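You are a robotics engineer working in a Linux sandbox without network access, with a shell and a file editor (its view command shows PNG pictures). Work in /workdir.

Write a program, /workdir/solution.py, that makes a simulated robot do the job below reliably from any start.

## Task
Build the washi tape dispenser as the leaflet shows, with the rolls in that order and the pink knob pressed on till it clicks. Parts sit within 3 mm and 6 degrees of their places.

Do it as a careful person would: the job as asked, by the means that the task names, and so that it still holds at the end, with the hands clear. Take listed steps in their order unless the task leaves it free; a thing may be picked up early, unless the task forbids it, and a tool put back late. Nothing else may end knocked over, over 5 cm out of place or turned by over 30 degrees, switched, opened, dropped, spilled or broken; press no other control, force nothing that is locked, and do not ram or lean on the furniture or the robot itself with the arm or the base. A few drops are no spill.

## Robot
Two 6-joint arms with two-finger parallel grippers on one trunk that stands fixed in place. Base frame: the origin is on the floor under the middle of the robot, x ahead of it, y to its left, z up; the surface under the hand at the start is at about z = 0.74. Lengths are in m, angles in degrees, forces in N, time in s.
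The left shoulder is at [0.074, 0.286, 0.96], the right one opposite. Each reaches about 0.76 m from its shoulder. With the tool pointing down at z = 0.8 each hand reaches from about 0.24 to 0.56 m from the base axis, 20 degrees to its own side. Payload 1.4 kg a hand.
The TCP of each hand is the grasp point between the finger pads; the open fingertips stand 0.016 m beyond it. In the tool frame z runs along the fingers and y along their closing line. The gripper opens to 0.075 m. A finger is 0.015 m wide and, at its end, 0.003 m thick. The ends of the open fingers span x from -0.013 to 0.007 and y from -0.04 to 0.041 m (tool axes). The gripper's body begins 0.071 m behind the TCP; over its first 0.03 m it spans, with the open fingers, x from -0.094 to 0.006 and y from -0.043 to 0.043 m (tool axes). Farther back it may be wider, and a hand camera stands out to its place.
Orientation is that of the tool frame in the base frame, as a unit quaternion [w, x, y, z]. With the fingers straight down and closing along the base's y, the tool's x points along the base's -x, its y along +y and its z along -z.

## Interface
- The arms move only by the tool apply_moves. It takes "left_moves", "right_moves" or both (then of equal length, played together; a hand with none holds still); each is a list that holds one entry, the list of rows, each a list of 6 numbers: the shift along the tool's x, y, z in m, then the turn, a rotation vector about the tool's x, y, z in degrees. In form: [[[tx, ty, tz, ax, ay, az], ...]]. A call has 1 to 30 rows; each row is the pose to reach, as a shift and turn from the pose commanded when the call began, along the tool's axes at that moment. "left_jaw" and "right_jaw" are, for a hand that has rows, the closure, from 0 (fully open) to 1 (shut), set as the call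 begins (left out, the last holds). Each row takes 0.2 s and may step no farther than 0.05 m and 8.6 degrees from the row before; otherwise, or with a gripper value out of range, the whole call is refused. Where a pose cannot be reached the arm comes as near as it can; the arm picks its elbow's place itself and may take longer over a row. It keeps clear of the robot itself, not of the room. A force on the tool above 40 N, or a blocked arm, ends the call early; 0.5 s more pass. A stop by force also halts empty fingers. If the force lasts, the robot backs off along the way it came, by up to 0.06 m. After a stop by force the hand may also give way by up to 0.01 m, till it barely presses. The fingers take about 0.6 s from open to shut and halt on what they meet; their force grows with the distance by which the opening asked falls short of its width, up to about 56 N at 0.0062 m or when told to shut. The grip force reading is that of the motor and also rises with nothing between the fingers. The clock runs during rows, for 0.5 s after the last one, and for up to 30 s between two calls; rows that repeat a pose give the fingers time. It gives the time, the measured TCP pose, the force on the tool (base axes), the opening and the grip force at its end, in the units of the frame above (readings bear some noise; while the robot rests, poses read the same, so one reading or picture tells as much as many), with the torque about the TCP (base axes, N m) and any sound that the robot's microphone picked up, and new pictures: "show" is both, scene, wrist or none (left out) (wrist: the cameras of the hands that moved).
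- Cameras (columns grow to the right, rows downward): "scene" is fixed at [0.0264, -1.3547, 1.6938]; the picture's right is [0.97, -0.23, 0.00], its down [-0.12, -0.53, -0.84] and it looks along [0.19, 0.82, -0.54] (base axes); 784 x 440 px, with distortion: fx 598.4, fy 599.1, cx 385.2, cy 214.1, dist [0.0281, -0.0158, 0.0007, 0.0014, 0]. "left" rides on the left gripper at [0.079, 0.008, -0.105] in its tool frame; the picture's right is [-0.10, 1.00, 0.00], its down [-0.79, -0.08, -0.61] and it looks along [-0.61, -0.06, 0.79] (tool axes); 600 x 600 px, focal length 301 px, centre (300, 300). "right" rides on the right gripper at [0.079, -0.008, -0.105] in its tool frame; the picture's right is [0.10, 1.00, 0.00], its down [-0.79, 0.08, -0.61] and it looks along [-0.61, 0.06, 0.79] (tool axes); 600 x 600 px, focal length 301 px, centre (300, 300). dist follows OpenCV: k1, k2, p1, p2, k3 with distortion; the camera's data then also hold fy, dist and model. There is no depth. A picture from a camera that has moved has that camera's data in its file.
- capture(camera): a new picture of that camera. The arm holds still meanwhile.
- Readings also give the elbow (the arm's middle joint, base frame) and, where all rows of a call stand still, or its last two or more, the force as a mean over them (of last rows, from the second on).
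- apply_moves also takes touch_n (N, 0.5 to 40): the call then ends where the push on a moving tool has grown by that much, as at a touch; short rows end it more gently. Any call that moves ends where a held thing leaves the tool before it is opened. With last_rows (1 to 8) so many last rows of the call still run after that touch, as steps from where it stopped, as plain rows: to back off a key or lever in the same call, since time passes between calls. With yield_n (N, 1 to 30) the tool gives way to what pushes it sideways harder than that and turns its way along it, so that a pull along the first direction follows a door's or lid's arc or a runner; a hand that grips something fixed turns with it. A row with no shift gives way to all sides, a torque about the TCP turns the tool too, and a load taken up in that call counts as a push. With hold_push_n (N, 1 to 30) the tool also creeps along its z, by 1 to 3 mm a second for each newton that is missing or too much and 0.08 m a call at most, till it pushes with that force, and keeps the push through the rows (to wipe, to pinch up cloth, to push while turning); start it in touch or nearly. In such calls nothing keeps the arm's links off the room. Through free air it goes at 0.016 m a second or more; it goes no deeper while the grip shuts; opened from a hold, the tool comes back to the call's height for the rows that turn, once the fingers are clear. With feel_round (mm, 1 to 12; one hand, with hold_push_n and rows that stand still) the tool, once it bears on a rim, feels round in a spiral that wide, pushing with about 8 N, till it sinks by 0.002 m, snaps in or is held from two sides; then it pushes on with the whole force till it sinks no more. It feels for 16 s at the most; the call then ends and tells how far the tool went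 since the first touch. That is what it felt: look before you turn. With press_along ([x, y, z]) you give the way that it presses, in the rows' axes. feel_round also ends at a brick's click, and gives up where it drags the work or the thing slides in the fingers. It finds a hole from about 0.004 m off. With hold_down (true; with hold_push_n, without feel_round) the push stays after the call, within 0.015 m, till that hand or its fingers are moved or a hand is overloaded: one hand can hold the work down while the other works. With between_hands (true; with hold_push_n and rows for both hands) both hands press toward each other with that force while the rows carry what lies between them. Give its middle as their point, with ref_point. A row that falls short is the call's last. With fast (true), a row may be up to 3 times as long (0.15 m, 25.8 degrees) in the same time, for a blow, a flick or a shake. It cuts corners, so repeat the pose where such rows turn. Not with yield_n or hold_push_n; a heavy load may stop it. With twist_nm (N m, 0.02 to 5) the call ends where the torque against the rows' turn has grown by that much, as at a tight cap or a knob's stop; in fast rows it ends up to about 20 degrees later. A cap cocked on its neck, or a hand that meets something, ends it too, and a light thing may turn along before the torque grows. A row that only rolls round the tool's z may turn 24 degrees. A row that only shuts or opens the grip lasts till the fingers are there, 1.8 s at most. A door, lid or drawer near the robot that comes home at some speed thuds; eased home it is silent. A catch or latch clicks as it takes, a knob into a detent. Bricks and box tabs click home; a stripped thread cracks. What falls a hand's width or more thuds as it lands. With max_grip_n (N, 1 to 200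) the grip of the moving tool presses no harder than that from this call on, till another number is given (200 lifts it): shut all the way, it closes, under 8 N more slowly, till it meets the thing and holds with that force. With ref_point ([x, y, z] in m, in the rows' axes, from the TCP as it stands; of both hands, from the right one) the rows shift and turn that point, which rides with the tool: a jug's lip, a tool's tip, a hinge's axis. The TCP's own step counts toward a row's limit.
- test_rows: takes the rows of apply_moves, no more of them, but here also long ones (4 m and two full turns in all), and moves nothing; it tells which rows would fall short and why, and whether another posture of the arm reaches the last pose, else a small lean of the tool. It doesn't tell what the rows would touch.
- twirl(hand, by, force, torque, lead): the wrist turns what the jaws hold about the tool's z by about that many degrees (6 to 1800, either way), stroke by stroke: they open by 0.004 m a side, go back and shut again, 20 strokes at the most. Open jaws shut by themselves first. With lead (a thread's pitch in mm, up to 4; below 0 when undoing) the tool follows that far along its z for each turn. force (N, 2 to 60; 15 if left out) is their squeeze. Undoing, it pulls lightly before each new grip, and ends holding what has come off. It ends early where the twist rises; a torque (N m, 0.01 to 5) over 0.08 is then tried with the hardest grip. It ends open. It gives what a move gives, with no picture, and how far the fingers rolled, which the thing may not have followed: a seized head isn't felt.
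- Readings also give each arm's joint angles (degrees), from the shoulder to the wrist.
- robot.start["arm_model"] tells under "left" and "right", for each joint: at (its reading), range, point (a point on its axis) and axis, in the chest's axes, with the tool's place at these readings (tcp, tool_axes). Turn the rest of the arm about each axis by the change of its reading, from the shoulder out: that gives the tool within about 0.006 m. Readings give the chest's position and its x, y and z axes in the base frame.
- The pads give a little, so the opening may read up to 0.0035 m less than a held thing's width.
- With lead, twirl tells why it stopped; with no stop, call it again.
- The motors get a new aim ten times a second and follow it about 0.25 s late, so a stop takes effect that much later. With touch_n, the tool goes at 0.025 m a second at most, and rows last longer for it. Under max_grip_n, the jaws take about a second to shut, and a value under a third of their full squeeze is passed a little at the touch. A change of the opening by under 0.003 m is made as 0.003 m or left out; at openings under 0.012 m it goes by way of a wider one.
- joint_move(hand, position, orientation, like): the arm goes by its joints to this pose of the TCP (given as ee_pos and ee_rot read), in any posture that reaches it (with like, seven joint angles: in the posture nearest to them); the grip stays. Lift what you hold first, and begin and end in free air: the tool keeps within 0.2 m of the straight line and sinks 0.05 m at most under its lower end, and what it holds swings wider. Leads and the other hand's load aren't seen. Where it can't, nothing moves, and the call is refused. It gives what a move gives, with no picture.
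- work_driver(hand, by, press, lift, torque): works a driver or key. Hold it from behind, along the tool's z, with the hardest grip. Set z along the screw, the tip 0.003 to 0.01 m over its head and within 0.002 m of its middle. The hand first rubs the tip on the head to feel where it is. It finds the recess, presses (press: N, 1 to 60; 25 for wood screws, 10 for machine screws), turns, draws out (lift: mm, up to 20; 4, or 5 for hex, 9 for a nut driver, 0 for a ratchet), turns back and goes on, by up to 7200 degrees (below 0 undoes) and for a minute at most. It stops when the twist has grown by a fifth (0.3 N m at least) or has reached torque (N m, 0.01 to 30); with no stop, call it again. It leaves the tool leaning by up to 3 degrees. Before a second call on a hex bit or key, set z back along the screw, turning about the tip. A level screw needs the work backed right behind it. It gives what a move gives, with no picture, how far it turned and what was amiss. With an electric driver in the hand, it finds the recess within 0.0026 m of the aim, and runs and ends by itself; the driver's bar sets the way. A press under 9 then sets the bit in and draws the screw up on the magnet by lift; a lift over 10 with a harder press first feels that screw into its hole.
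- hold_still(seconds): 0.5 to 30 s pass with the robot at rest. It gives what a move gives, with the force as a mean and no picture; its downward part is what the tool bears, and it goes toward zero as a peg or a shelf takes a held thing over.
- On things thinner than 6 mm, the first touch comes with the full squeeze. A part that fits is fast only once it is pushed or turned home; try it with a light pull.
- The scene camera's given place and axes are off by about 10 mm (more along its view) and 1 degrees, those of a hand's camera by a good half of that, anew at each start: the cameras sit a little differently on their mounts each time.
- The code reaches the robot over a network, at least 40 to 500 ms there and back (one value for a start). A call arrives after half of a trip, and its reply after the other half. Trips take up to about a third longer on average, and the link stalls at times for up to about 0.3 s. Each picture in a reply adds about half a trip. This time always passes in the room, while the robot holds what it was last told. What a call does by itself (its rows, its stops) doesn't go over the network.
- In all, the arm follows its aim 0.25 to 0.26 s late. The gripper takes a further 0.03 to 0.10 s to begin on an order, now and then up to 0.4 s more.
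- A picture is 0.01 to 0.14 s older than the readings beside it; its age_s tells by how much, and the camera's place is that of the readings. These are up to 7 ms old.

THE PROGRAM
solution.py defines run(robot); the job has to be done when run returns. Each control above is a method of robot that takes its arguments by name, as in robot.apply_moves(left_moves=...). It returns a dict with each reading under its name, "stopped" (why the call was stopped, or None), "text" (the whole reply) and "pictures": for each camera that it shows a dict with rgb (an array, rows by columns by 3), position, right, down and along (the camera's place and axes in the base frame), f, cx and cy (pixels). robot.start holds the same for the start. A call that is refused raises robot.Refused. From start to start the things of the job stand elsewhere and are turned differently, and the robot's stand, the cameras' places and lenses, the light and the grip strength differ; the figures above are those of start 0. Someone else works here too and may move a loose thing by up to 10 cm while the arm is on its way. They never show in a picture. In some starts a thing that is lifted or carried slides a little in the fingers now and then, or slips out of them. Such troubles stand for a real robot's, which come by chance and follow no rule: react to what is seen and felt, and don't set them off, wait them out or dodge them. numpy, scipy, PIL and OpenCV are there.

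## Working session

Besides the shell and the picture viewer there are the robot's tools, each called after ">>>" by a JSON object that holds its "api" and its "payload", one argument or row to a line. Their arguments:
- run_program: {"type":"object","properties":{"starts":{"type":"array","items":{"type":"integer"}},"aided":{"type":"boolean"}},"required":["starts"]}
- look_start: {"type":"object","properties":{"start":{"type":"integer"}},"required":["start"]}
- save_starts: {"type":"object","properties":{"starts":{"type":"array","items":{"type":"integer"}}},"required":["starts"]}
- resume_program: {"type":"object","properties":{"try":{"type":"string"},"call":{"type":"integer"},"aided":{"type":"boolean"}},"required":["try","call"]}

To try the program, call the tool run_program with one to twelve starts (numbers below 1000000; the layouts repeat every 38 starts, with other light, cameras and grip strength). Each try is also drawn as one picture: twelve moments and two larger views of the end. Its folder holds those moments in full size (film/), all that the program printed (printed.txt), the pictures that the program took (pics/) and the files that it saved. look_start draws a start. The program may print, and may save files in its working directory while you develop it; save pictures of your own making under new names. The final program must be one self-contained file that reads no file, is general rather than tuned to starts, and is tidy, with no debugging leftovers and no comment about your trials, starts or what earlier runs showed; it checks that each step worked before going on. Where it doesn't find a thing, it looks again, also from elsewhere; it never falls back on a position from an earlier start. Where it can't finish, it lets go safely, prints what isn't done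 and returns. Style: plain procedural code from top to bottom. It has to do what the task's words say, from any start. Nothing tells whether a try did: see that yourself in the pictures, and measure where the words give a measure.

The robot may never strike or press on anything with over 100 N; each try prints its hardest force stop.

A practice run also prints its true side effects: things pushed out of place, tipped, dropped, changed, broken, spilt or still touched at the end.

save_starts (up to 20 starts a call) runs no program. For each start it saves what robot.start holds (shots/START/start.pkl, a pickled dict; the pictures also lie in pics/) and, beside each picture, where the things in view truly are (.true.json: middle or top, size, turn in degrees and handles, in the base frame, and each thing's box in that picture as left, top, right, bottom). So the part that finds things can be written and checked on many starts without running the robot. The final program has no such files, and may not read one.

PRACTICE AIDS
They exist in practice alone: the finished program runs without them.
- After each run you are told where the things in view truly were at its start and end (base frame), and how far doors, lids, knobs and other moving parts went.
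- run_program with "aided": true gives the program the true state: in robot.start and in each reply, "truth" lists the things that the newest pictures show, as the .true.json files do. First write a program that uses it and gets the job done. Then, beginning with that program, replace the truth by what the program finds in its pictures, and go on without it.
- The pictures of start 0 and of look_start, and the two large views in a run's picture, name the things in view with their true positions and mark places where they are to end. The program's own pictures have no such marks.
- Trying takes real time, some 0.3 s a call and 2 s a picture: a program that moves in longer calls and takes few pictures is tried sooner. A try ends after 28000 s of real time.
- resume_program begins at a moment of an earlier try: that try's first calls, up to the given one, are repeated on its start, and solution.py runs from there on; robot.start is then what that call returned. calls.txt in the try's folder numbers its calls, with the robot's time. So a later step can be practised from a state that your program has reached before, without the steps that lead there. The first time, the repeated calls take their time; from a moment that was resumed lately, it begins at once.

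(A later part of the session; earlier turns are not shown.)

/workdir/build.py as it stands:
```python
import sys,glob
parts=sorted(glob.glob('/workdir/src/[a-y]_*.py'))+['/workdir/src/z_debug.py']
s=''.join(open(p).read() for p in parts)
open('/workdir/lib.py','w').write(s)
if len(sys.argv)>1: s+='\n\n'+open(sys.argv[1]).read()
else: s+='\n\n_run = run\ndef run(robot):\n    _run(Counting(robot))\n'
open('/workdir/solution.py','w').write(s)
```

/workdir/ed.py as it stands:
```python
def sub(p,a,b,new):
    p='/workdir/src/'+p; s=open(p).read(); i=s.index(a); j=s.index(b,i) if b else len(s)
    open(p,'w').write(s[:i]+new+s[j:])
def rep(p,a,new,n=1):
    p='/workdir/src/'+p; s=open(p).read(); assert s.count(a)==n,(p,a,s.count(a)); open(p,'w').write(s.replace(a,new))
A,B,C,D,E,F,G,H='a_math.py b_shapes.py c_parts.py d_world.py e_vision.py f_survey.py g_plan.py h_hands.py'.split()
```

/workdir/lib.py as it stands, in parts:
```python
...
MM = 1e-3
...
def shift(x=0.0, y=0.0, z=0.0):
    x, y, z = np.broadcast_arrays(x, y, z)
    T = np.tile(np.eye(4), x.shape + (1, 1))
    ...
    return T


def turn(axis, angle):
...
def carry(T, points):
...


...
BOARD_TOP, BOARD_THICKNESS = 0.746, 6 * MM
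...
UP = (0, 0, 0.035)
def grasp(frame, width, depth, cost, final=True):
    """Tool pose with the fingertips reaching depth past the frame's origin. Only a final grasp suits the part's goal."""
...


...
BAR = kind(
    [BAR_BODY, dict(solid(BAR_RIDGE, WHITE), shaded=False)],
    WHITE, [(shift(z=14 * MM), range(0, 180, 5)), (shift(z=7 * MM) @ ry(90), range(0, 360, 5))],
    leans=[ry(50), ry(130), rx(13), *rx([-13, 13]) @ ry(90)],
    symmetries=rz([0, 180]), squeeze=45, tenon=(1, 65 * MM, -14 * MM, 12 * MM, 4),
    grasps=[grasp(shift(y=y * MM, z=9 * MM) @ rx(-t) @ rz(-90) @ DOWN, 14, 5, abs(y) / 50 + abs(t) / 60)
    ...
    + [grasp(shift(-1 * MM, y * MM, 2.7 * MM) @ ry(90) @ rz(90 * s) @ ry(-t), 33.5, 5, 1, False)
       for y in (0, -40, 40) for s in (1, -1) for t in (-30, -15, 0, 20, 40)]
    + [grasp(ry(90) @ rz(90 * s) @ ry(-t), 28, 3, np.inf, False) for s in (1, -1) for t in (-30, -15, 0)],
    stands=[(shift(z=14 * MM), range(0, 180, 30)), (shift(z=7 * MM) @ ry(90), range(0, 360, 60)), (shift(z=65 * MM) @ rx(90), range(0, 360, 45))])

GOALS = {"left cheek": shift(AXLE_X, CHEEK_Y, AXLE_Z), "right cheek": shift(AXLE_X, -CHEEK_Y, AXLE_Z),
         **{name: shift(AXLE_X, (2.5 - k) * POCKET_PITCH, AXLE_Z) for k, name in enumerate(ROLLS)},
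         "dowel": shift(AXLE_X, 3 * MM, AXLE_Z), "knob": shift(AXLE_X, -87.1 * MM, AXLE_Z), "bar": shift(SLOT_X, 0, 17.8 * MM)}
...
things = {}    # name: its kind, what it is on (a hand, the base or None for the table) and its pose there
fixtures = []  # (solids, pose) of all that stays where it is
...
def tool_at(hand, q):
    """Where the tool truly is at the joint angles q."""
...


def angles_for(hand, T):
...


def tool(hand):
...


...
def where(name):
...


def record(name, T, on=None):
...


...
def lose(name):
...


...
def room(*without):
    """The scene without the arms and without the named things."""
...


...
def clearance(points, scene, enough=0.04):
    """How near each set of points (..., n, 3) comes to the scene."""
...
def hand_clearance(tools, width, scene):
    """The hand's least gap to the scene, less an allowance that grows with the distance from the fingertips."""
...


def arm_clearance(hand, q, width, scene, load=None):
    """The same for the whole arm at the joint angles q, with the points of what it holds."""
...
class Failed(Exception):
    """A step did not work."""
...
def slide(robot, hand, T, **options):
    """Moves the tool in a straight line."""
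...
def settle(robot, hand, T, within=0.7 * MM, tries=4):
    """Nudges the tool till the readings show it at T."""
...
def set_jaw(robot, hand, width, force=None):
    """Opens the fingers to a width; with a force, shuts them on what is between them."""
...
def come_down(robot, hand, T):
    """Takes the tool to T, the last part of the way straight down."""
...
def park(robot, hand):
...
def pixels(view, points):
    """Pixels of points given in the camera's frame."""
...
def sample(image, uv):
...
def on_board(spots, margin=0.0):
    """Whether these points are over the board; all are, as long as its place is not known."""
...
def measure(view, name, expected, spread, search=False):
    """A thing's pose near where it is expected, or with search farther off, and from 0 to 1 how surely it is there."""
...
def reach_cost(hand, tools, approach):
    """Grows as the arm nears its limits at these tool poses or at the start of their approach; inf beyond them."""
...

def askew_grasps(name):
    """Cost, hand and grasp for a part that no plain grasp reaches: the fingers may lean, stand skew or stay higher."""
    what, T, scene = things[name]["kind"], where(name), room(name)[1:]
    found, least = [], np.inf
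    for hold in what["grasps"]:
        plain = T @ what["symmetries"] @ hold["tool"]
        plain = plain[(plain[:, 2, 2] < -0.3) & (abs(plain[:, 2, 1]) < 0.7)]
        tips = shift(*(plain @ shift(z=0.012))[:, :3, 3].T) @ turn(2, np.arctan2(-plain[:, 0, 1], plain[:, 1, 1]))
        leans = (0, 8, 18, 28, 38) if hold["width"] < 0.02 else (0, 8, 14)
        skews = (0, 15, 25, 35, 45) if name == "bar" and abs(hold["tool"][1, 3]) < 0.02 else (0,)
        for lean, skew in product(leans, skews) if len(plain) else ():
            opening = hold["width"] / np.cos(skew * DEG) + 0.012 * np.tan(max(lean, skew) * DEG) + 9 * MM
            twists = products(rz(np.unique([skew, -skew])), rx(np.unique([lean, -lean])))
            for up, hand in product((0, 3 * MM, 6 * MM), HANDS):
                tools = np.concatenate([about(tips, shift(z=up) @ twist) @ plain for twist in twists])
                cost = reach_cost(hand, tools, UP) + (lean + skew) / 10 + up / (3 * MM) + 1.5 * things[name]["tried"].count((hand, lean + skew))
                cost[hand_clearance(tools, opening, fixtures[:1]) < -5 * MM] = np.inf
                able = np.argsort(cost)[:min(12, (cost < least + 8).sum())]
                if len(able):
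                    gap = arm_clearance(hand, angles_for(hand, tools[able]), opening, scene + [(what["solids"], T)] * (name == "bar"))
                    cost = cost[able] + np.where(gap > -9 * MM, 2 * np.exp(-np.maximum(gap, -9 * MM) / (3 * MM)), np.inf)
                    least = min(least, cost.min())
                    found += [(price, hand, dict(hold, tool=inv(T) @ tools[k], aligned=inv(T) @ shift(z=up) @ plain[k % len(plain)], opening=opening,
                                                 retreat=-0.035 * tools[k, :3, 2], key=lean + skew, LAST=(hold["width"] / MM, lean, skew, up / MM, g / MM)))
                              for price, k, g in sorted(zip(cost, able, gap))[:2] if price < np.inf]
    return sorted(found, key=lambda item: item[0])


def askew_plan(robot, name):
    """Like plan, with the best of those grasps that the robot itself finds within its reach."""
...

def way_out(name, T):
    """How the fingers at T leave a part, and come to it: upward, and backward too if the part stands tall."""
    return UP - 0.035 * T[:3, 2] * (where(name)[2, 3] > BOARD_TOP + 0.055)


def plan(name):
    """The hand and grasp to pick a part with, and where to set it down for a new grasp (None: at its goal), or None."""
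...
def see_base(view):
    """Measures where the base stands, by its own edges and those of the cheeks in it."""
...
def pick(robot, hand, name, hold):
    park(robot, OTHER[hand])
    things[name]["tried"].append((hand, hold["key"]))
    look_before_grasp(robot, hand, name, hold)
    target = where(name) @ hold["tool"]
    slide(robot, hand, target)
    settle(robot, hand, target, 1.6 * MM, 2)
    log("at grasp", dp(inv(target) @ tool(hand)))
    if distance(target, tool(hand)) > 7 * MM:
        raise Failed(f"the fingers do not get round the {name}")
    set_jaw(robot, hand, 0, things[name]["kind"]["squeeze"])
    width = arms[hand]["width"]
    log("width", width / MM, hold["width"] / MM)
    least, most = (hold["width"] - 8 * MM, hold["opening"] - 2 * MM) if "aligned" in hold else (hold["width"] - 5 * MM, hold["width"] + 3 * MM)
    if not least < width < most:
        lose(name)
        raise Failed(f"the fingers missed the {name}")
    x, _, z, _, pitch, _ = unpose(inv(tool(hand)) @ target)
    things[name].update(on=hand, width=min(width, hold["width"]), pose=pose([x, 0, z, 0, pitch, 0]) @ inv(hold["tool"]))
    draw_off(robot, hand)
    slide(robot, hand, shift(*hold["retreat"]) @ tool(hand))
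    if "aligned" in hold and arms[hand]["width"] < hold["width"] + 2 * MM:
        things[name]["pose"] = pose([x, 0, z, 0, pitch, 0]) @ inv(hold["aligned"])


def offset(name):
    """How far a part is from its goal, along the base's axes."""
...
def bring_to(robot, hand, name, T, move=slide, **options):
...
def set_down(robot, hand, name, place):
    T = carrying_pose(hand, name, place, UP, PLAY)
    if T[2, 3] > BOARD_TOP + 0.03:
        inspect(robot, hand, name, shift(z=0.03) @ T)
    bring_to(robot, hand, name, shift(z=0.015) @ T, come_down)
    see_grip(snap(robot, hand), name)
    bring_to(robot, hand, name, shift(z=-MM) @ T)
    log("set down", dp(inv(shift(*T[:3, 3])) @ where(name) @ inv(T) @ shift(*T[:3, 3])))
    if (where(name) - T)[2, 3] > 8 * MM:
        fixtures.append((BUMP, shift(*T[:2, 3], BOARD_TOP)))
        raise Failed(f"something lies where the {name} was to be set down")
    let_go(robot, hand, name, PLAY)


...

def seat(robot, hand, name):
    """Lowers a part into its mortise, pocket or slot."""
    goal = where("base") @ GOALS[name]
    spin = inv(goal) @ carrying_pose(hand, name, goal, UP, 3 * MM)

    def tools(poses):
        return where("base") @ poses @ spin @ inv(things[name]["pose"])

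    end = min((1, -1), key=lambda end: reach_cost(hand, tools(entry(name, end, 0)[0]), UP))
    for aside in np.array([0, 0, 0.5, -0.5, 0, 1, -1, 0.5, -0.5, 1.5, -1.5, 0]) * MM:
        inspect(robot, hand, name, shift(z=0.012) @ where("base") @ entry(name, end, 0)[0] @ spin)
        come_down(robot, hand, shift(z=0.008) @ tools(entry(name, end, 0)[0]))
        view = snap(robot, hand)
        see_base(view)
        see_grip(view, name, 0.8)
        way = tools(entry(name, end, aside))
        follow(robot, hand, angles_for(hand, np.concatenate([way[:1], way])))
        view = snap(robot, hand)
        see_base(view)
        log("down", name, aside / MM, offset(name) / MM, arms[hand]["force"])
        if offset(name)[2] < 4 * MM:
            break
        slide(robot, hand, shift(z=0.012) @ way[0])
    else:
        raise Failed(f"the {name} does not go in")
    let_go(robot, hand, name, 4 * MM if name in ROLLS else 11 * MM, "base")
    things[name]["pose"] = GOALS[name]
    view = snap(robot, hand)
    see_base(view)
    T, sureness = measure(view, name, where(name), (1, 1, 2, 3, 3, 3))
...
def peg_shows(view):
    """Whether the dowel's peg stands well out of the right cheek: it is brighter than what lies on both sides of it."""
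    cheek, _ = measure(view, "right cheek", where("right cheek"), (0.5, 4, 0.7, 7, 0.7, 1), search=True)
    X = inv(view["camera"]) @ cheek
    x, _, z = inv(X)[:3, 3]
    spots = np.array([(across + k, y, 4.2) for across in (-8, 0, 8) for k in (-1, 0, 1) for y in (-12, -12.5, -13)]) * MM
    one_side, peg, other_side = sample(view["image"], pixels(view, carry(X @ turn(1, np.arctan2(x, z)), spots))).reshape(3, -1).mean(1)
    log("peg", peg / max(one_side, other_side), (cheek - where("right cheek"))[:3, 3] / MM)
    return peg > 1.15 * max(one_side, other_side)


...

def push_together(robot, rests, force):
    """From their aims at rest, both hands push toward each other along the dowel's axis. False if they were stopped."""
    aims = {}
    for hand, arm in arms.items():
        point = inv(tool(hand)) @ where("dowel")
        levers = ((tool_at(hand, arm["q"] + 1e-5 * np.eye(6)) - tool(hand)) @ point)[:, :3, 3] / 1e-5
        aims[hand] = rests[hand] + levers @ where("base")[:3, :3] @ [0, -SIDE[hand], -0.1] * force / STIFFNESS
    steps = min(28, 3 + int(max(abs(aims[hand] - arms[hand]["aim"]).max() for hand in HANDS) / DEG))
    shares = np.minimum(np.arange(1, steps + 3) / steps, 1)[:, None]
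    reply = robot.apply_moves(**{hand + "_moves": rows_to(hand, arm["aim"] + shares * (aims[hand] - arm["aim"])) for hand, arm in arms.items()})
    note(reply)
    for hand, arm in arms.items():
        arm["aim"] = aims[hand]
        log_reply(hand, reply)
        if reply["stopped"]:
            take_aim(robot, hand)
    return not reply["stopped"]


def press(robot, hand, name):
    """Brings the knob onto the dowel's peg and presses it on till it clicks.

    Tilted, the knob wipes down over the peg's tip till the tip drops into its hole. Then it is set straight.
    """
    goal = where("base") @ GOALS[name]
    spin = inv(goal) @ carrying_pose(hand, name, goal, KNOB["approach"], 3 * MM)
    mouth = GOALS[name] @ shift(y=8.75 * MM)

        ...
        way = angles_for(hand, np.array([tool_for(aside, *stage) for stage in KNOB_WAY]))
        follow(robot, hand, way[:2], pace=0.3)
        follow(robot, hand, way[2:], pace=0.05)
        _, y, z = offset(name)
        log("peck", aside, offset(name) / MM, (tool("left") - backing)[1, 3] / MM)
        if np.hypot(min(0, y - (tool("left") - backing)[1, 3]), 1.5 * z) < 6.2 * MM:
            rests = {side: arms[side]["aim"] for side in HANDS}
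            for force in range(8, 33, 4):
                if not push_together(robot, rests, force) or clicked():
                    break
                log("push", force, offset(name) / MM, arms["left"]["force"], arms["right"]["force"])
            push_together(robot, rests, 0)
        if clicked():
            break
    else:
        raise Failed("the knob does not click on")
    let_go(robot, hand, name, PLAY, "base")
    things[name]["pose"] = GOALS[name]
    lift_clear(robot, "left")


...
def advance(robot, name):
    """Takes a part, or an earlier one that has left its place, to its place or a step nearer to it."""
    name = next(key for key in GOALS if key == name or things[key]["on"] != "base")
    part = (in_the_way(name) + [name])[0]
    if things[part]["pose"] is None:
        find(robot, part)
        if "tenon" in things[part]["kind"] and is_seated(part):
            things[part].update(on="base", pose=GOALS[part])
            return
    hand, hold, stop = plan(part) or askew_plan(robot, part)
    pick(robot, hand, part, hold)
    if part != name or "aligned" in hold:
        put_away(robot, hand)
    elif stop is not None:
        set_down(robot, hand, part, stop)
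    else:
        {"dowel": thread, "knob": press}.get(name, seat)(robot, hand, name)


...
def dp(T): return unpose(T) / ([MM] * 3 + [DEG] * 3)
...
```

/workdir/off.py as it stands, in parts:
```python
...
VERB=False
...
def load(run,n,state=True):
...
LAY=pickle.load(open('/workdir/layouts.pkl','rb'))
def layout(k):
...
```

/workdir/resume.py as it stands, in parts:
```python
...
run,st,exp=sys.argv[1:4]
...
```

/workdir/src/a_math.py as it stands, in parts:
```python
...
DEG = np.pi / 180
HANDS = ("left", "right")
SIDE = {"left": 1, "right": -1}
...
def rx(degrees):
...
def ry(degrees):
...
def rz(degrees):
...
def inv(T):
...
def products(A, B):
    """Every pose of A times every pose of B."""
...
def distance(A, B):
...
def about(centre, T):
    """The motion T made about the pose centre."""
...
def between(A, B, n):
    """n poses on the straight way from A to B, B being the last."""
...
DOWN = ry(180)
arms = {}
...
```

View /workdir/v/m.jpg

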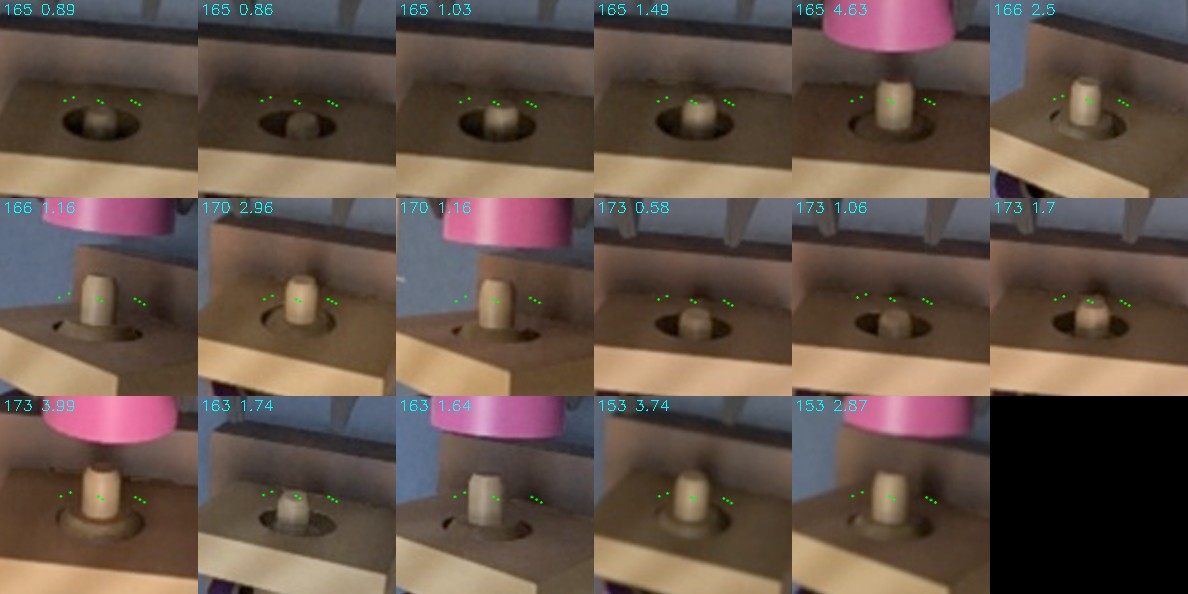

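```bash
cd /workdir && python3 - <<'E'
exec(open('/workdir/ed.py').read())
rep(H,'''sample(view["image"], pixels(view, carry(X @ turn(1, np.arctan2(x, z)), spots))).reshape(3, -1).mean(1)''','''sample(view["image"], pixels(view, carry(X @ turn(1, np.arctan2(x, z)), spots)))[:, 0].reshape(3, -1).mean(1)''')
rep(H,"it is brighter than what lies on both sides of it","it is a brighter red than what lies on both sides of it")
rep(H,"return peg > 1.15 *","return peg > 1.25 *")
rep(H,'''np.array([0, 0, 0.5, -0.5, 0, 1, -1, 0.5, -0.5, 1.5, -1.5, 0]) * MM''','''np.array([0, 0, 0.5, -0.5, 0, 1, -1]) * MM''')
rep(H,'''        if offset(name)[2] < 4 * MM:
            break''','''        if is_down(view, name):
            break''')
rep(H,'''def seat(robot, hand, name):''','''def is_down(view, name):
    """Whether a held part has gone into its place: by the readings or, as it may have slid, by the picture."""
    at_goal, as_held = [measure(view, name, T, (1, 1, 1, 2, 2, 2))[1] for T in (where("base") @ GOALS[name], where(name))]
    return offset(name)[2] < 4 * MM or at_goal > max(0.6, as_held + 0.05)


def seat(robot, hand, name):''')
rep(H,'''    slide(robot, hand, target)
    settle(robot, hand, target, 1.6 * MM, 2)''','''    slide(robot, hand, target, pace=0.2)
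    settle(robot, hand, target, 1.6 * MM, 2)''')
rep(H,'''    bring_to(robot, hand, name, shift(z=-MM) @ T)''','''    bring_to(robot, hand, name, shift(z=-MM) @ T, pace=0.12)''')
E
python3 build.py; cat > /tmp/t/peg2.py <<'E'
exec(open('/workdir/off.py').read())
import re,glob
R=[]
def log(*a):
    if a[0]=='peg': R.append(a[1])
for d in sorted(glob.glob('/workdir/runs/040_*')):
    n=None
    for l in open(d+'/log.txt'):
        m=re.search(r'VIEW (\d+)',l)
        if m: n=int(m.group(1))
        m=re.search(r'\] peg ([\d.]+)',l)
        if m:
            v=load(os.path.basename(d),n)
            if things['knob']['on']=='right': see_base(v)
            peg_shows(v); print(m.group(1),'>%.2f'%R[-1],end='; ')
print()
for k in (0,5,6,17,19,35,7):
    print(k,[(t['name'][:5],np.round(t['centre'],3).tolist(),t['yaw'],t['tilt']) for t in LAY[k] if t['name'] in('tear bar','dowel')])
print([(k,np.round(t['centre'],3).tolist()) for k in range(38) for t in LAY[k] if t['name']=='tear bar' and t['centre'][0]<0.3])
E
python3 /tmp/t/peg2.py; cat src/b_shapes.py | sed -n 85,137p
```

```text
3.74 >3.35; 2.87 >2.54; 2.55 >2.31; 3.61 >3.21; 2.81 >2.54; 2.98 >2.69; 2.71 >2.48; 2.78 >2.50; 3.3 >2.99; 3.83 >3.35; 1.74 >1.71; 1.64 >1.40; 3.27 >2.98; 3.73 >3.24; 0.89 >0.89; 0.86 >0.90; 1.03 >1.06; 1.49 >1.45; 4.63 >3.83; 2.5 >2.29; 1.16 >1.62; 2.93 >2.64; 3.56 >3.09; 2.79 >2.52; 3.41 >3.01; 2.96 >2.64; 1.16 >1.74; 0.58 >0.94; 1.06 >0.98; 1.7 >1.60; 3.99 >3.42; 
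0 [('dowel', [0.263, 0.031, 0.767], 0.0, 90), ('tear ', [0.382, 0.202, 0.762], 89.0, 0)]
5 [('dowel', [0.263, 0.131, 0.767], 0.0, 90), ('tear ', [0.325, 0.13, 0.762], -90.0, 0)]
6 [('dowel', [0.263, -0.019, 0.767], 0.0, 90), ('tear ', [0.192, 0.006, 0.747], -91.0, 90)]
17 [('dowel', [0.313, 0.031, 0.767], 0.0, 90), ('tear ', [0.224, -0.22, 0.747], 63.0, 98)]
19 [('dowel', [0.313, 0.081, 0.767], 0.0, 90), ('tear ', [0.235, 0.227, 0.747], 96.0, 90)]
35 [('dowel', [0.313, -0.019, 0.767], 0.0, 90), ('tear ', [0.525, 0.098, 0.762], 5.0, 0)]
7 [('dowel', [0.363, -0.069, 0.767], 0.0, 90), ('tear ', [0.281, -0.192, 0.748], -109.0, 98)]
[(6, [0.192, 0.006, 0.747]), (7, [0.281, -0.192, 0.748]), (17, [0.224, -0.22, 0.747]), (19, [0.235, 0.227, 0.747]), (28, [0.217, -0.186, 0.762])]
        R = T[:3, :3]
        start, ways = R.T @ (eye - T[:3, 3]), rays @ R
        for body in solids:
            to = body["middle"] - start
            i = np.flatnonzero(to @ to - (ways @ to) ** 2 < body["radius"] ** 2)
            if not len(i):
                continue
            t, leave, face, _ = passage(body, start, ways[i])
            normal = body["A"][face]
            for hole in body["holes"]:
                t0, t1, _, face = passage(hole, start, ways[i], 1e-6)
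                through = (t0 <= t) & (t < t1)
                t, normal = np.where(through, t1, t), np.where(through[:, None], -hole["A"][face], normal)
            hit = (t > 0) & (t < leave) & (t < depth[i])
            light = np.interp(normal[hit] @ R[2], [-1, 0, 1], [0.35, 0.48, 1]) if body["shaded"] else 1
            depth[i[hit]], owner[i[hit]] = t[hit], index
            colour[i[hit]] = body["colour"] + np.log(light)[..., None]
    return depth, colour, owner


# ---------------------------------------------------------------- the hand and the room

WALNUT, WOOD, SLATE = (115, 80, 62), (178, 142, 98), (73, 82, 96)
WHITE, PAPER, BLACK = (195, 184, 174), (230, 220, 205), (30, 30, 30)
FULL_OPENING = 0.075

FINGER_CUTS = [[(-6.8, 0.1, 16), (4.7, 0.1, 16), (5.3, 2.7, 16), (-6.8, 2.7, 16)],
               [(-29.9, 0.7, -11), (5.0, 0.1, -11), (5.3, 7.5, -11), (-29.9, 5, -11)],
               [(-46.6, 2.1, -29), (5.2, 0.1, -45), (5.5, 21.5, -45), (-46.6, 12, -29)],
               [(-95, 2, -52), (-95, 2, -64), (5.2, 0.1, -64), (5.5, 26, -64), (-95, 22, -64)]]
FINGERS = {s: [solid(hull(np.array(a + b) * [1, s, 1]), BLACK) for a, b in zip(FINGER_CUTS, FINGER_CUTS[1:])]
           for s in (1, -1)}
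PALM = [solid(box((-95, 9), (-46, 46), (-101, -63)), BLACK), solid(box((-74, -14), (-30, 30), (-196, -101)), BLACK),
        solid(box((0, 70), (-14, 14), (-112, -92)), BLACK), solid(box((68, 94), (-20, 20), (-126, -100)), BLACK)]
WRIST = [solid(box((-90, 40), (-32, 32), (-32, 105)), BLACK)]
ARM_LINK = [solid(box((-70, 30), (-32, 32), (-270, 30)), WHITE)]
FINGER_SKIN = {s: np.vstack([skin(FINGERS[s][:2], 7 * MM), skin(FINGERS[s][2:], 20 * MM)]) for s in (1, -1)}
PALM_SKIN, WRIST_SKIN, LINK_SKIN = skin(PALM, 20 * MM), skin(WRIST, 35 * MM), skin(ARM_LINK, 50 * MM)

PLATFORM = [solid(box((-100, 158), (-430, 430), (-200, -85)), BLACK)]
TABLE = [solid(box((-450, 600), (-800, 800), (-100, -10)), WOOD)]
BOARD = [solid(box((-211, 119), (-400, 400), (-10, -4)), SLATE)]
LEAFLET = [solid(hull([(x, y, z) for y in (-210, 210) for x, z in ((0, 0), (134, 265), (135, 265), (1, 0))]), PAPER)]
LEAFLET_ROOM = [solid(hull([(x, y, z) for y in (-230, 230) for x, z in ((-8, 0), (130, 275), (200, 275), (200, 0))]), PAPER)]
BOARD_TOP, BOARD_THICKNESS = 0.746, 6 * MM


def hand_scene(tool, width):
    return [(FINGERS[s], tool @ shift(y=s * width / 2)) for s in (1, -1)] + [(PALM, tool)]


def hand_skin(width):
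    return np.vstack([FINGER_SKIN[s] + [0, s * width / 2, 0] for s in (1, -1)] + [PALM_SKIN])
```

```bash
cd /workdir && grep -h "askew\|plan bar" runs/037_*/log.txt runs/040_*/log.txt | cut -c1-120 | grep -v "left [0-9]* 0\.\|right [0-9]* 0\." | head -20; sed -n 1,117p src/a_math.py | grep -n "LOW\|HIGH\|^def \|^DOWN"; cat > /tmp/t/ask.py <<'E'
exec(open('/workdir/off.py').read())
for k in range(38):
    layout(k)
    for n in list(GOALS):
        if n in('bar','knob') or where(n)[0,3]<0.27:
            if n=='bar': 
                for m in list(GOALS)[:-1]: things[m].update(on='base',pose=GOALS[m])
            try: p=plan(n)
            except Failed as e: p=str(e)
            if p is None:
                c=askew_grasps(n)
                print(k,n,(where(n)[:3,3]/MM).round(),[(round(a,1),h[0],np.round(d['LAST'],1).tolist()) for a,h,d in c[:3]])
E
python3 /tmp/t/ask.py
```

```text
[378 776s 1077r] plan bar right 66 3.06 6.49 [ 490. -240.  811.   90.    0.    0.]
[392 804s 1105r] plan bar right 50 1.51 6.68 [ 490.   -300.    811.      0.    127.28  127.28]
[363 748s 999r] plan bar right 63 2.77 9.18 [ 475.   -165.    811.     84.92  -35.18  -35.18]
[374 770s 1021r] plan bar right 44 1.88 8.82 [ 475.   -165.    811.     84.92  -35.18  -35.18]
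[403 829s 1131r] plan bar right 42 1.41 10.2 [ 385.   -225.    753.   -127.28    0.    127.28]
[415 877s 1169r] plan bar right 66 1.18 5.62 [ 535. -165.  811.   90.    0.    0.]
[51 97s 126r] askew green left 2.47 0 0 0.0 0.74 45.0 [703.54 117.75 763.29  47.97 122.38 -22.56]
[346 740s 890r] plan bar right 41 1.37 7.09 [415.   210.   811.     0.   127.28 127.28]
[337 681s 852r] askew green left 1.86 45.0 8 0 0.0 2.03 every row is in reach
19:def shift(x=0.0, y=0.0, z=0.0):
26:def turn(axis, angle):
35:def rx(degrees):
39:def ry(degrees):
43:def rz(degrees):
47:def inv(T):
51:def pose(x):
58:def unpose(T):
62:def carry(T, points):
66:def products(A, B):
71:def distance(A, B):
75:def about(centre, T):
80:def between(A, B, n):
90:LOW = np.array([-140, -88, 22, -88, -88, -118]) * DEG
91:HIGH = np.array([140, 118, 175, 88, 88, 118]) * DEG
92:DOWN = ry(180)
97:def links(q):
106:def angles(T):
6 bar [192.   6. 747.] [(np.float64(3.7), 'r', [33.5, 8.0, 0.0, 6.0, 2.7]), (np.float64(3.8), 'l', [28.0, 14.0, 0.0, 0.0, -0.3]), (np.float64(3.8), 'r', [28.0, 14.0, 0.0, 0.0, -0.3])]
29 bar [737.  83. 760.] [(np.float64(3.7), 'l', [14.0, 28.0, 0.0, 0.0, 2.9]), (np.float64(3.8), 'l', [14.0, 28.0, 0.0, 0.0, 2.9]), (np.float64(3.9), 'l', [14.0, 28.0, 0.0, 0.0, 2.9])]
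```

```bash
cd /workdir && cat > /tmp/t/ends.py <<'E'
exec(open('/workdir/off.py').read())
layout(6)
for m in list(GOALS)[:-1]: things[m].update(on='base',pose=GOALS[m])
print(arms['left']['foot'][:3,3])
T=where('bar'); frame=shift(*T[:3,3])@turn(2,np.arctan(-T[0,1]/T[1,1]))
TIP=np.array([(x,y,16) for x in (-6.8,4.7) for y in(-2.7,2.7)])*MM
for hand in HANDS:
    P=list(product((10,20,30,40),(0,10,20,30,40,50),range(-180,180,20)))
    R=np.array([rx(-SIDE[hand]*o)@ry(l)@rz(s)@DOWN for o,l,s in P])
    tools=frame@shift(y=SIDE[hand]*0.07)@R@shift(1*MM,0,-0.016)
    q=angles_for(hand,tools); c=reach_cost(hand,tools,(0.02,0,0.035))
    g=arm_clearance(hand,q,0,fixtures[:1]); g2=arm_clearance(hand,q,0,room('bar')[1:]); g3=hand_clearance(tools,0,[(BAR['solids'],T)])
    tot=c+3*np.exp(-g/0.008)+3*np.exp(-g2/0.003)
    for k in np.argsort(tot)[:8]: print(hand,P[k],'%.2f'%c[k],(np.array([g[k],g2[k],g3[k]])/MM).round(1),(q[k]/DEG).round(),(np.ptp(carry(tools[k],TIP)[:,2])/MM).round(1))
E
python3 /tmp/t/ends.py; sed -n 88,117p src/a_math.py
```

```text
[0.06 0.3  0.96]
left (20, 30, -60) 0.12 [26.5  8.7 -3. ] [-41.  38. 117.  38. -33. -30.] 3.8
left (10, 30, -60) 0.12 [26.5  8.5 -3.7] [-44.  41. 111.  45. -27. -23.] 3.9
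left (10, 30, -80) 0.14 [26.5  8.8 -3.2] [-46.  39. 113.  44. -27. -41.] 3.8
left (30, 30, -60) 0.13 [26.5  7.6 -2. ] [-37.  36. 123.  32. -40. -36.] 5.9
left (20, 30, -80) 0.14 [26.5  7.7 -2.5] [-43.  35. 120.  37. -34. -47.] 5.8
left (30, 40, -60) 0.21 [26.5  7.7 -2.6] [-36.  46. 111.  48. -43. -46.] 5.7
left (10, 40, -80) 0.30 [26.5  8.5 -3.3] [-44.  48. 103.  56. -32. -49.] 4.2
left (30, 30, -80) 0.15 [26.5  6.7 -2. ] [-39.  33. 126.  31. -40. -54.] 7.6
right (10, 30, 80) 0.13 [26.5  8.8 -3.2] [ 47.  39. 112.  43.  28.  38.] 3.8
right (20, 30, 60) 0.11 [23.7  8.7 -3. ] [ 42.  38. 117.  36.  34.  26.] 3.8
right (10, 30, 60) 0.12 [24.   8.7 -3.7] [ 46.  42. 110.  43.  28.  20.] 3.9
right (20, 30, 80) 0.13 [26.2  7.7 -2.5] [ 44.  35. 120.  35.  34.  43.] 5.8
right (30, 30, 60) 0.13 [23.4  7.6 -2. ] [ 39.  36. 123.  29.  41.  31.] 5.9
right (10, 40, 80) 0.27 [26.5  8.5 -3.3] [ 45.  48. 102.  55.  34.  46.] 4.2
right (20, 40, 80) 0.22 [26.5  7.5 -2.8] [ 42.  44. 109.  49.  39.  52.] 6.2
right (30, 30, 80) 0.15 [25.9  6.7 -2. ] [ 40.  33. 126.  28.  41.  49.] 7.6
UPPER_ARM, FOREARM, ELBOW_BEND = 0.264, 0.25224, 13.76 * DEG
SHOULDER_OUT, WRIST_LINK, TCP_FROM_WRIST = 0.02, 0.074, np.array([0.044, 0, 0.1663])
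LOW = np.array([-140, -88, 22, -88, -88, -118]) * DEG
HIGH = np.array([140, 118, 175, 88, 88, 118]) * DEG
DOWN = ry(180)

arms = {}


def links(q):
    """Elbow, forearm's end, wrist and tool for joint angles q, seen from the arm's foot."""
    q = np.moveaxis(q, -1, 0)
    elbow = turn(2, q[0]) @ shift(SHOULDER_OUT) @ turn(1, q[1]) @ shift(z=UPPER_ARM)
    forearm = elbow @ turn(1, q[2] - ELBOW_BEND) @ shift(z=FOREARM)
    wrist = forearm @ turn(1, q[3] + ELBOW_BEND) @ shift(z=WRIST_LINK) @ DOWN
    return elbow, forearm, wrist, wrist @ turn(0, q[4]) @ turn(2, q[5]) @ DOWN @ shift(*TCP_FROM_WRIST)


def angles(T):
    """Joint angles that put the tool at T, seen from the arm's foot."""
    w = T[..., :3, 3] - T[..., :3, :3] @ TCP_FROM_WRIST
    swing = np.arctan2(w[..., 1], w[..., 0])
    R = turn(2, -swing) @ T @ DOWN
    pitch = np.arctan2(R[..., 0, 2], R[..., 2, 2])
    out = np.hypot(w[..., 0], w[..., 1]) - SHOULDER_OUT + WRIST_LINK * np.sin(pitch)
    up = w[..., 2] + WRIST_LINK * np.cos(pitch)
    bend = np.arccos(np.clip((out**2 + up**2 - UPPER_ARM**2 - FOREARM**2) / (2 * UPPER_ARM * FOREARM), -1, 1))
    lift = np.arctan2(out, up) - np.arctan2(FOREARM * np.sin(bend), UPPER_ARM + FOREARM * np.cos(bend))
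    return np.stack([swing, lift, bend + ELBOW_BEND, pitch + np.pi - lift - bend - ELBOW_BEND,
                     np.arcsin(np.clip(-R[..., 1, 2], -1, 1)), np.arctan2(R[..., 1, 0], R[..., 1, 1])], -1)
```

```bash
cd /workdir && cp -r src src_before_clamp && python3 - <<'E'
exec(open('/workdir/ed.py').read())
# simple askew
s=open(G).read()
a=s.index('def askew_grasps'); b=s.index('def way_out')
s=s[:a]+'''def leaning_plan(name):
    """Like plan, for a part that no plain grasp reaches: the fingers may lean sideways or stay higher."""
    what, T, scene = things[name]["kind"], where(name), room(name)[1:]
    least, best = np.inf, None
    for hold in what["grasps"]:
        plain = T @ what["symmetries"] @ hold["tool"]
        plain = plain[(plain[:, 2, 2] < -0.3) & (abs(plain[:, 2, 1]) < 0.7)]
        tips = shift(*(plain @ shift(z=0.012))[:, :3, 3].T) @ turn(2, np.arctan2(-plain[:, 0, 1], plain[:, 1, 1]))
        leans = (0, 8, 18, 28, 38) if hold["width"] < 0.02 else (0, 8, 14)
        for lean, up, hand in product(leans, (0, 3 * MM, 6 * MM), HANDS) if len(plain) else ():
            opening = hold["width"] + 0.012 * np.tan(lean * DEG) + 9 * MM
            tools = np.concatenate([about(tips, shift(z=up) @ rx(side * lean)) @ plain for side in (1, -1)])
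            cost = reach_cost(hand, tools, UP) + lean / 10 + up / (3 * MM) + 1.5 * things[name]["tried"].count((hand, lean))
            cost[hand_clearance(tools, opening, fixtures[:1]) < 0] = np.inf
            able = np.argsort(cost)[:min(12, (cost < least).sum())]
            if len(able):
                gap = arm_clearance(hand, angles_for(hand, tools[able]), opening, scene)
                cost = cost[able] + np.where(gap > -9 * MM, 2 * np.exp(-np.maximum(gap, -9 * MM) / (3 * MM)), np.inf)
                k = able[cost.argmin()]
                if cost.min() < least:
                    least = cost.min()
                    best = hand, dict(hold, tool=inv(T) @ tools[k], aligned=inv(T) @ shift(z=up) @ plain[k % len(plain)],
                                      opening=opening, retreat=-0.035 * tools[k, :3, 2], key=lean), None
                    log("askew", name, hand, least, hold["width"] / MM, lean, up / MM, gap[cost.argmin()] / MM)
    if best is None:
        raise Failed(f"the {name} is out of reach")
    return best


def end_clamp(name):
    """For the bar: a level frame along it, a tool pose at each of its ends, and the shift to a free place on the board."""
    T, scene = where(name), room(name)
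    frame = shift(*T[:3, 3]) @ turn(2, np.arctan(-T[0, 1] / T[1, 1]))
    points = carry(T, BAR["skin"])
    shifts = shift(*np.meshgrid(np.arange(0.04, 0.2, 0.01), np.arange(-0.15, 0.16, 0.03)), BOARD_TOP - points[:, 2].min()).reshape(-1, 4, 4)
    there = carry(shifts, points)
    costs = np.where(on_board(there.reshape(-1, 3)).reshape(len(shifts), -1).all(1), -200 * clearance(there, scene, 0.03).min(1), np.inf)
    ends = {}
    for hand in HANDS:
        def cost(tools):
            gap = arm_clearance(hand, angles_for(hand, tools), 0, scene)
            return reach_cost(hand, tools, UP) + np.where(gap > 0, 3 * np.exp(-np.maximum(gap, 0) / (3 * MM)), np.inf)

        turns = products(rx(-20 * SIDE[hand]) @ ry([20, 30, 40]), rz(np.arange(-100, 101, 20)) @ DOWN)
        tools = frame @ shift(y=0.071 * SIDE[hand]) @ turns @ shift(MM, 0, -0.016)
        prices = cost(tools) + 30 * np.maximum(0.02 - arm_clearance(hand, angles_for(hand, tools), 0, fixtures[:1]), 0) * 10
        ends[hand] = tools[prices.argmin()]
        costs += prices.min() + cost(shifts @ ends[hand])
    return (frame, ends, shifts[costs.argmin()]) if np.isfinite(costs.min()) else None


'''+s[b:]
open(G,'w').write(s)
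rep(C,'''
       for y in (0, -40, 40) for s in (1, -1) for t in (-30, -15, 0, 20, 40)]
    + [grasp(ry(90) @ rz(90 * s) @ ry(-t), 28, 3, np.inf, False) for s in (1, -1) for t in (-30, -15, 0)],''','''
       for y in (0, -40, 40) for s in (1, -1) for t in (-30, -15, 0, 20, 40)],''')
rep(H,'''def push_together(robot, rests, force):
    """From their aims at rest, both hands push toward each other along the dowel's axis. False if they were stopped."""''','''def push_together(robot, rests, force, T):
    """From their aims at rest, both hands push toward each other along the y axis of T. False if they were stopped."""''')
rep(H,'''        point = inv(tool(hand)) @ where("dowel")
        levers = ((tool_at(hand, arm["q"] + 1e-5 * np.eye(6)) - tool(hand)) @ point)[:, :3, 3] / 1e-5
        aims[hand] = rests[hand] + levers @ where("base")[:3, :3] @''','''        levers = ((tool_at(hand, arm["q"] + 1e-5 * np.eye(6)) - tool(hand)) @ inv(tool(hand)) @ T)[:, :3, 3] / 1e-5
        aims[hand] = rests[hand] + levers @ T[:3, :3] @''')
rep(H,"push_together(robot, rests, force) or","push_together(robot, rests, force, where(\"dowel\")) or")
rep(H,"push_together(robot, rests, 0)\n","push_together(robot, rests, 0, where(\"dowel\"))\n")
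rep(H,'''def press(robot, hand, name):''','''def carry_by_ends(robot, name, frame, ends, step):
    """Both hands, shut, clamp the bar by its ends and set it down a step away, where one hand can grasp it."""
    for hand in HANDS:
        set_jaw(robot, hand, 0, 10)
        come_down(robot, hand, shift(*frame[:3, 1] * 6 * MM * SIDE[hand]) @ ends[hand])
        slide(robot, hand, ends[hand], pace=0.1)
    leads = {hand: arm["aim"] - arm["q"] for hand, arm in arms.items()}
    way = [shift(), *shift(z=0.035) @ np.concatenate([[shift()], between(shift(), step, 4)]), shift(z=-2 * MM) @ step]
    for before, X in zip(way[:1] + way, way):
        rests = {hand: angles_for(hand, X @ ends[hand]) + leads[hand] for hand in HANDS}
        moved_on = push_together(robot, rests, 8, before @ frame)
        span = distance(*[tool(hand) @ shift(z=0.016) for hand in HANDS])
        log("clamp", span / MM, [(tool(hand) - X @ ends[hand])[:3, 3] / MM for hand in HANDS], arms["left"]["force"], arms["right"]["force"])
        if not moved_on or span < 0.12:
            lose(name)
            raise Failed(f"the hands did not hold the {name} between them")
    push_together(robot, rests, 0, step @ frame)
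    record(name, step @ where(name))
    for hand in HANDS:
        slide(robot, hand, shift(*frame[:3, 1] * 8 * MM * SIDE[hand]) @ tool(hand), pace=0.2)
        slide(robot, hand, shift(*UP) @ tool(hand))
    lose(name)


def press(robot, hand, name):''')
rep(H,'''    hand, hold, stop = plan(part) or askew_plan(robot, part)
''','''    chosen = plan(part)
    clamp = chosen is None and part == "bar" and end_clamp(part)
    if clamp:
        return carry_by_ends(robot, part, *clamp)
    hand, hold, stop = chosen or leaning_plan(part)
''')
E
sed -n 78,86p src/a_math.py; python3 build.py; cat > /tmp/t/ends.py <<'E'
exec(open('/workdir/off.py').read())
layout(6)
for m in list(GOALS)[:-1]: things[m].update(on='base',pose=GOALS[m])
t=time.time(); f,e,s=end_clamp('bar'); print(time.time()-t,dp(f),dp(s),[(angles_for(h,e[h])/DEG,angles_for(h,s@e[h])/DEG) for h in HANDS])
record('bar',s@where('bar')); VERB=True; plan('bar')
E
python3 /tmp/t/ends.py; cat exp/bar.py; cat resume.py | head -30
```

```text
def between(A, B, n):
    """n poses on the straight way from A to B, B being the last."""
    x = unpose(inv(A) @ B)
    return np.array([A @ pose(x * k / n) for k in range(1, n + 1)])


# ---------------------------------------------------------------- arms
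def run(robot):
    robot=restore(robot); things['base']['seen']=True
    for hand in HANDS: take_aim(robot,hand)
    try: install(robot,'bar')
    except Failed as why: log('GAVE UP',why)
    withdraw(robot)
# resume.py run statefile exp : builds solution.py with an embedded state
import sys,pickle,subprocess,base64
run,st,exp=sys.argv[1:4]
subprocess.run(['python3','build.py',exp])
s=pickle.load(open(f'runs/{run}/{st}.pkl','rb')); s.pop('view',None)
open('solution.py','a').write('''

STATE=pickle.loads(__import__('base64').b64decode(%r))
def restore(robot):
    K={"base": BASE, "dowel": DOWEL, "left cheek": CHEEK, "right cheek": CHEEK, "bar": BAR, "knob": KNOB, **ROLLS}
    things.update({k:dict(dict(tried=[])|t,kind=K[k]) for k,t in STATE['things'].items()})
    arms.update({h:dict(a,views=[]) for h,a in STATE['arms'].items()})
    fixtures[:]=[(globals()[k],T) for k,T in STATE['fixtures']]
    return Counting(robot)
''' % base64.b64encode(pickle.dumps(s)))
print('calls',s.get('calls'))Traceback (most recent call last):
  File "<stdin>", line 3, in <module>
FileNotFoundError: [Errno 2] No such file or directory: 'g_plan.py'
Traceback (most recent call last):
  File "/tmp/t/ends.py", line 4, in <module>
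    t=time.time(); f,e,s=end_clamp('bar'); print(time.time()-t,dp(f),dp(s),[(angles_for(h,e[h])/DEG,angles_for(h,s@e[h])/DEG) for h in HANDS])
                         ^^^^^^^^^
NameError: name 'end_clamp' is not defined
```

```bash
cd /workdir && cat ed.py && cat > /tmp/t/e1.py <<'EE'
exec(open('/workdir/ed.py').read())
s=open('/workdir/src/'+G).read()
a=s.index('def askew_grasps'); b=s.index('def way_out')
s=s[:a]+'''def leaning_plan(name):
    """Like plan, for a part that no plain grasp reaches: the fingers may lean sideways or stay higher."""
    what, T, scene = things[name]["kind"], where(name), room(name)[1:]
    least, best = np.inf, None
    for hold in what["grasps"]:
        plain = T @ what["symmetries"] @ hold["tool"]
        plain = plain[(plain[:, 2, 2] < -0.3) & (abs(plain[:, 2, 1]) < 0.7)]
        tips = shift(*(plain @ shift(z=0.012))[:, :3, 3].T) @ turn(2, np.arctan2(-plain[:, 0, 1], plain[:, 1, 1]))
        leans = (0, 8, 18, 28, 38) if hold["width"] < 0.02 else (0, 8, 14)
        for lean, up, hand in product(leans, (0, 3 * MM, 6 * MM), HANDS) if len(plain) else ():
            opening = hold["width"] + 0.012 * np.tan(lean * DEG) + 9 * MM
            tools = np.concatenate([about(tips, shift(z=up) @ rx(side * lean)) @ plain for side in (1, -1)])
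            cost = reach_cost(hand, tools, UP) + lean / 10 + up / (3 * MM) + 1.5 * things[name]["tried"].count((hand, lean))
            cost[hand_clearance(tools, opening, fixtures[:1]) < 0] = np.inf
            able = np.argsort(cost)[:min(12, (cost < least).sum())]
            if len(able):
                gap = arm_clearance(hand, angles_for(hand, tools[able]), opening, scene)
                cost = cost[able] + np.where(gap > -9 * MM, 2 * np.exp(-np.maximum(gap, -9 * MM) / (3 * MM)), np.inf)
                k = able[cost.argmin()]
                if cost.min() < least:
                    least = cost.min()
                    best = hand, dict(hold, tool=inv(T) @ tools[k], aligned=inv(T) @ shift(z=up) @ plain[k % len(plain)],
                                      opening=opening, retreat=-0.035 * tools[k, :3, 2], key=lean), None
                    log("askew", name, hand, least, hold["width"] / MM, lean, up / MM, gap[cost.argmin()] / MM)
    if best is None:
        raise Failed(f"the {name} is out of reach")
    return best


def end_clamp(name):
    """For the bar: a level frame along it, a tool pose at each of its ends and the step to a free place on the board, or None."""
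    T, scene = where(name), room(name)
    frame, points = shift(*T[:3, 3]) @ turn(2, np.arctan(-T[0, 1] / T[1, 1])), carry(T, BAR["skin"])
    steps = shift(*np.meshgrid(np.arange(0.04, 0.2, 0.01), np.arange(-0.15, 0.16, 0.03)), BOARD_TOP - points[:, 2].min()).reshape(-1, 4, 4)
    there = carry(steps, points)
    costs = np.where(on_board(there.reshape(-1, 3)).reshape(len(steps), -1).all(1), -200 * clearance(there, scene, 0.03).min(1), np.inf)

    def cost(hand, tools):
        q = angles_for(hand, tools)
        gap = np.minimum(arm_clearance(hand, q, 0, scene), arm_clearance(hand, q, 0, fixtures[:1]) - 0.01)
        return reach_cost(hand, tools, UP) + np.where(gap > 0, 3 * np.exp(-np.maximum(gap, 0) / (3 * MM)), np.inf)

    ends = {}
    for hand in HANDS:
        turns = products(rx(-20 * SIDE[hand]) @ ry([20, 30, 40]), rz(np.arange(-100, 101, 20)) @ DOWN)
        tools = frame @ shift(y=0.071 * SIDE[hand]) @ turns @ shift(MM, 0, -0.016)
        prices = cost(hand, tools)
        ends[hand] = tools[prices.argmin()]
        costs += prices.min() + cost(hand, steps @ ends[hand])
    return (frame, ends, steps[costs.argmin()]) if np.isfinite(costs.min()) else None


'''+s[b:]
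open('/workdir/src/'+G,'w').write(s)
rep(C,'''
       for y in (0, -40, 40) for s in (1, -1) for t in (-30, -15, 0, 20, 40)]
    + [grasp(ry(90) @ rz(90 * s) @ ry(-t), 28, 3, np.inf, False) for s in (1, -1) for t in (-30, -15, 0)],''','''
       for y in (0, -40, 40) for s in (1, -1) for t in (-30, -15, 0, 20, 40)],''')
rep(H,'''def push_together(robot, rests, force):
    """From their aims at rest, both hands push toward each other along the dowel's axis. False if they were stopped."""''','''def push_together(robot, rests, force, T):
    """From their aims at rest, both hands push toward each other along the y axis of T. False if they were stopped."""''')
rep(H,'''        point = inv(tool(hand)) @ where("dowel")
        levers = ((tool_at(hand, arm["q"] + 1e-5 * np.eye(6)) - tool(hand)) @ point)[:, :3, 3] / 1e-5
        aims[hand] = rests[hand] + levers @ where("base")[:3, :3] @''','''        levers = ((tool_at(hand, arm["q"] + 1e-5 * np.eye(6)) - tool(hand)) @ inv(tool(hand)) @ T)[:, :3, 3] / 1e-5
        aims[hand] = rests[hand] + levers @ T[:3, :3] @''')
rep(H,"push_together(robot, rests, force) or","push_together(robot, rests, force, where(\"dowel\")) or")
rep(H,"push_together(robot, rests, 0)\n","push_together(robot, rests, 0, where(\"dowel\"))\n")
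rep(H,'''def press(robot, hand, name):''','''def carry_by_ends(robot, name, frame, ends, step):
    """Both hands, shut, clamp the bar by its ends and set it down a step away, where one hand can grasp it."""
    for hand in HANDS:
        park(robot, hand)
    for hand in HANDS:
        set_jaw(robot, hand, 0, 10)
        come_down(robot, hand, shift(*frame[:3, 1] * 6 * MM * SIDE[hand]) @ ends[hand])
        slide(robot, hand, ends[hand], pace=0.1)
    leads = {hand: arm["aim"] - arm["q"] for hand, arm in arms.items()}
    way = [shift(), shift(z=0.035), *shift(z=0.035) @ between(shift(), step, 4), shift(z=-2 * MM) @ step]
    for before, X in zip(way[:1] + way, way):
        rests = {hand: angles_for(hand, X @ ends[hand]) + leads[hand] for hand in HANDS}
        unhindered = push_together(robot, rests, 8, before @ frame)
        span = distance(*[tool(hand) @ shift(z=0.016) for hand in HANDS])
        log("clamp", span / MM, [(tool(hand) - X @ ends[hand])[:3, 3] / MM for hand in HANDS], arms["left"]["force"], arms["right"]["force"])
        if not unhindered or span < 0.12:
            lose(name)
            raise Failed(f"the hands did not hold the {name} between them")
    push_together(robot, rests, 0, step @ frame)
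    record(name, step @ where(name))
    for hand in HANDS:
        slide(robot, hand, shift(*frame[:3, 1] * 8 * MM * SIDE[hand]) @ tool(hand), pace=0.2)
        slide(robot, hand, shift(*UP) @ tool(hand))
    lose(name)


def press(robot, hand, name):''')
rep(H,'''    hand, hold, stop = plan(part) or askew_plan(robot, part)
''','''    chosen = plan(part)
    clamp = chosen is None and part == "bar" and end_clamp(part)
    if clamp:
        return carry_by_ends(robot, part, *clamp)
    hand, hold, stop = chosen or leaning_plan(part)
''')
EE
python3 /tmp/t/e1.py; cd /workdir; python3 build.py; python3 /tmp/t/ends.py; grep STATE runs/031_start6/log.txt | tail -2
```

```text
def sub(p,a,b,new):
    p='/workdir/src/'+p; s=open(p).read(); i=s.index(a); j=s.index(b,i) if b else len(s)
    open(p,'w').write(s[:i]+new+s[j:])
def rep(p,a,new,n=1):
    p='/workdir/src/'+p; s=open(p).read(); assert s.count(a)==n,(p,a,s.count(a)); open(p,'w').write(s.replace(a,new))
A,B,C,D,E,F,G,H='a_math.py b_shapes.py c_parts.py d_world.py e_vision.py f_survey.py g_plan.py h_hands.py'.split()
0.21439027786254883 [192.   6. 747.   0.   0.  -1.] [ 40. 150.   6.   0.   0.   0.] [(array([-40.75,  37.97, 117.61,  37.9 , -33.19, -29.69]), array([-11.88,  36.19, 121.51,  50.43, -22.66, -60.28])), (array([ 42.19,  37.91, 117.51,  35.83,  33.93,  25.66]), array([52.69, 58.66, 73.4 , 51.97, 35.33, 13.  ]))]
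plan bar right 59 0.83 8.13 [ 340.   -330.    811.     41.77 -100.84 -100.84]
[308 602s 491r] STATE 308
[344 672s 562r] STATE 344
```

```bash
cd /workdir && python3 - <<'E'
exec(open('/workdir/ed.py').read())
rep(G,"np.meshgrid(np.arange(0.04, 0.2, 0.01), ","np.meshgrid(np.arange(0.28, 0.43, 0.01) - T[0, 3], ")
E
python3 build.py; python3 /tmp/t/ends.py; python3 resume.py 031_start6 state344 exp/bar.py
```

```text
0.23854494094848633 [192.   6. 747.   0.   0.  -1.] [ 88. -90.   6.   0.   0.   0.] [(array([-40.75,  37.97, 117.61,  37.9 , -33.19, -29.69]), array([-42.13,  57.81,  75.53,  59.25, -33.5 , -28.09])), (array([ 42.19,  37.91, 117.51,  35.83,  33.93,  25.66]), array([ 21.27,  43.91, 104.83,  54.55,  27.62,  48.94]))]
plan bar right 66 0.7 7.61 [ 490. -300.  811.   90.    0.    0.]
calls None
```

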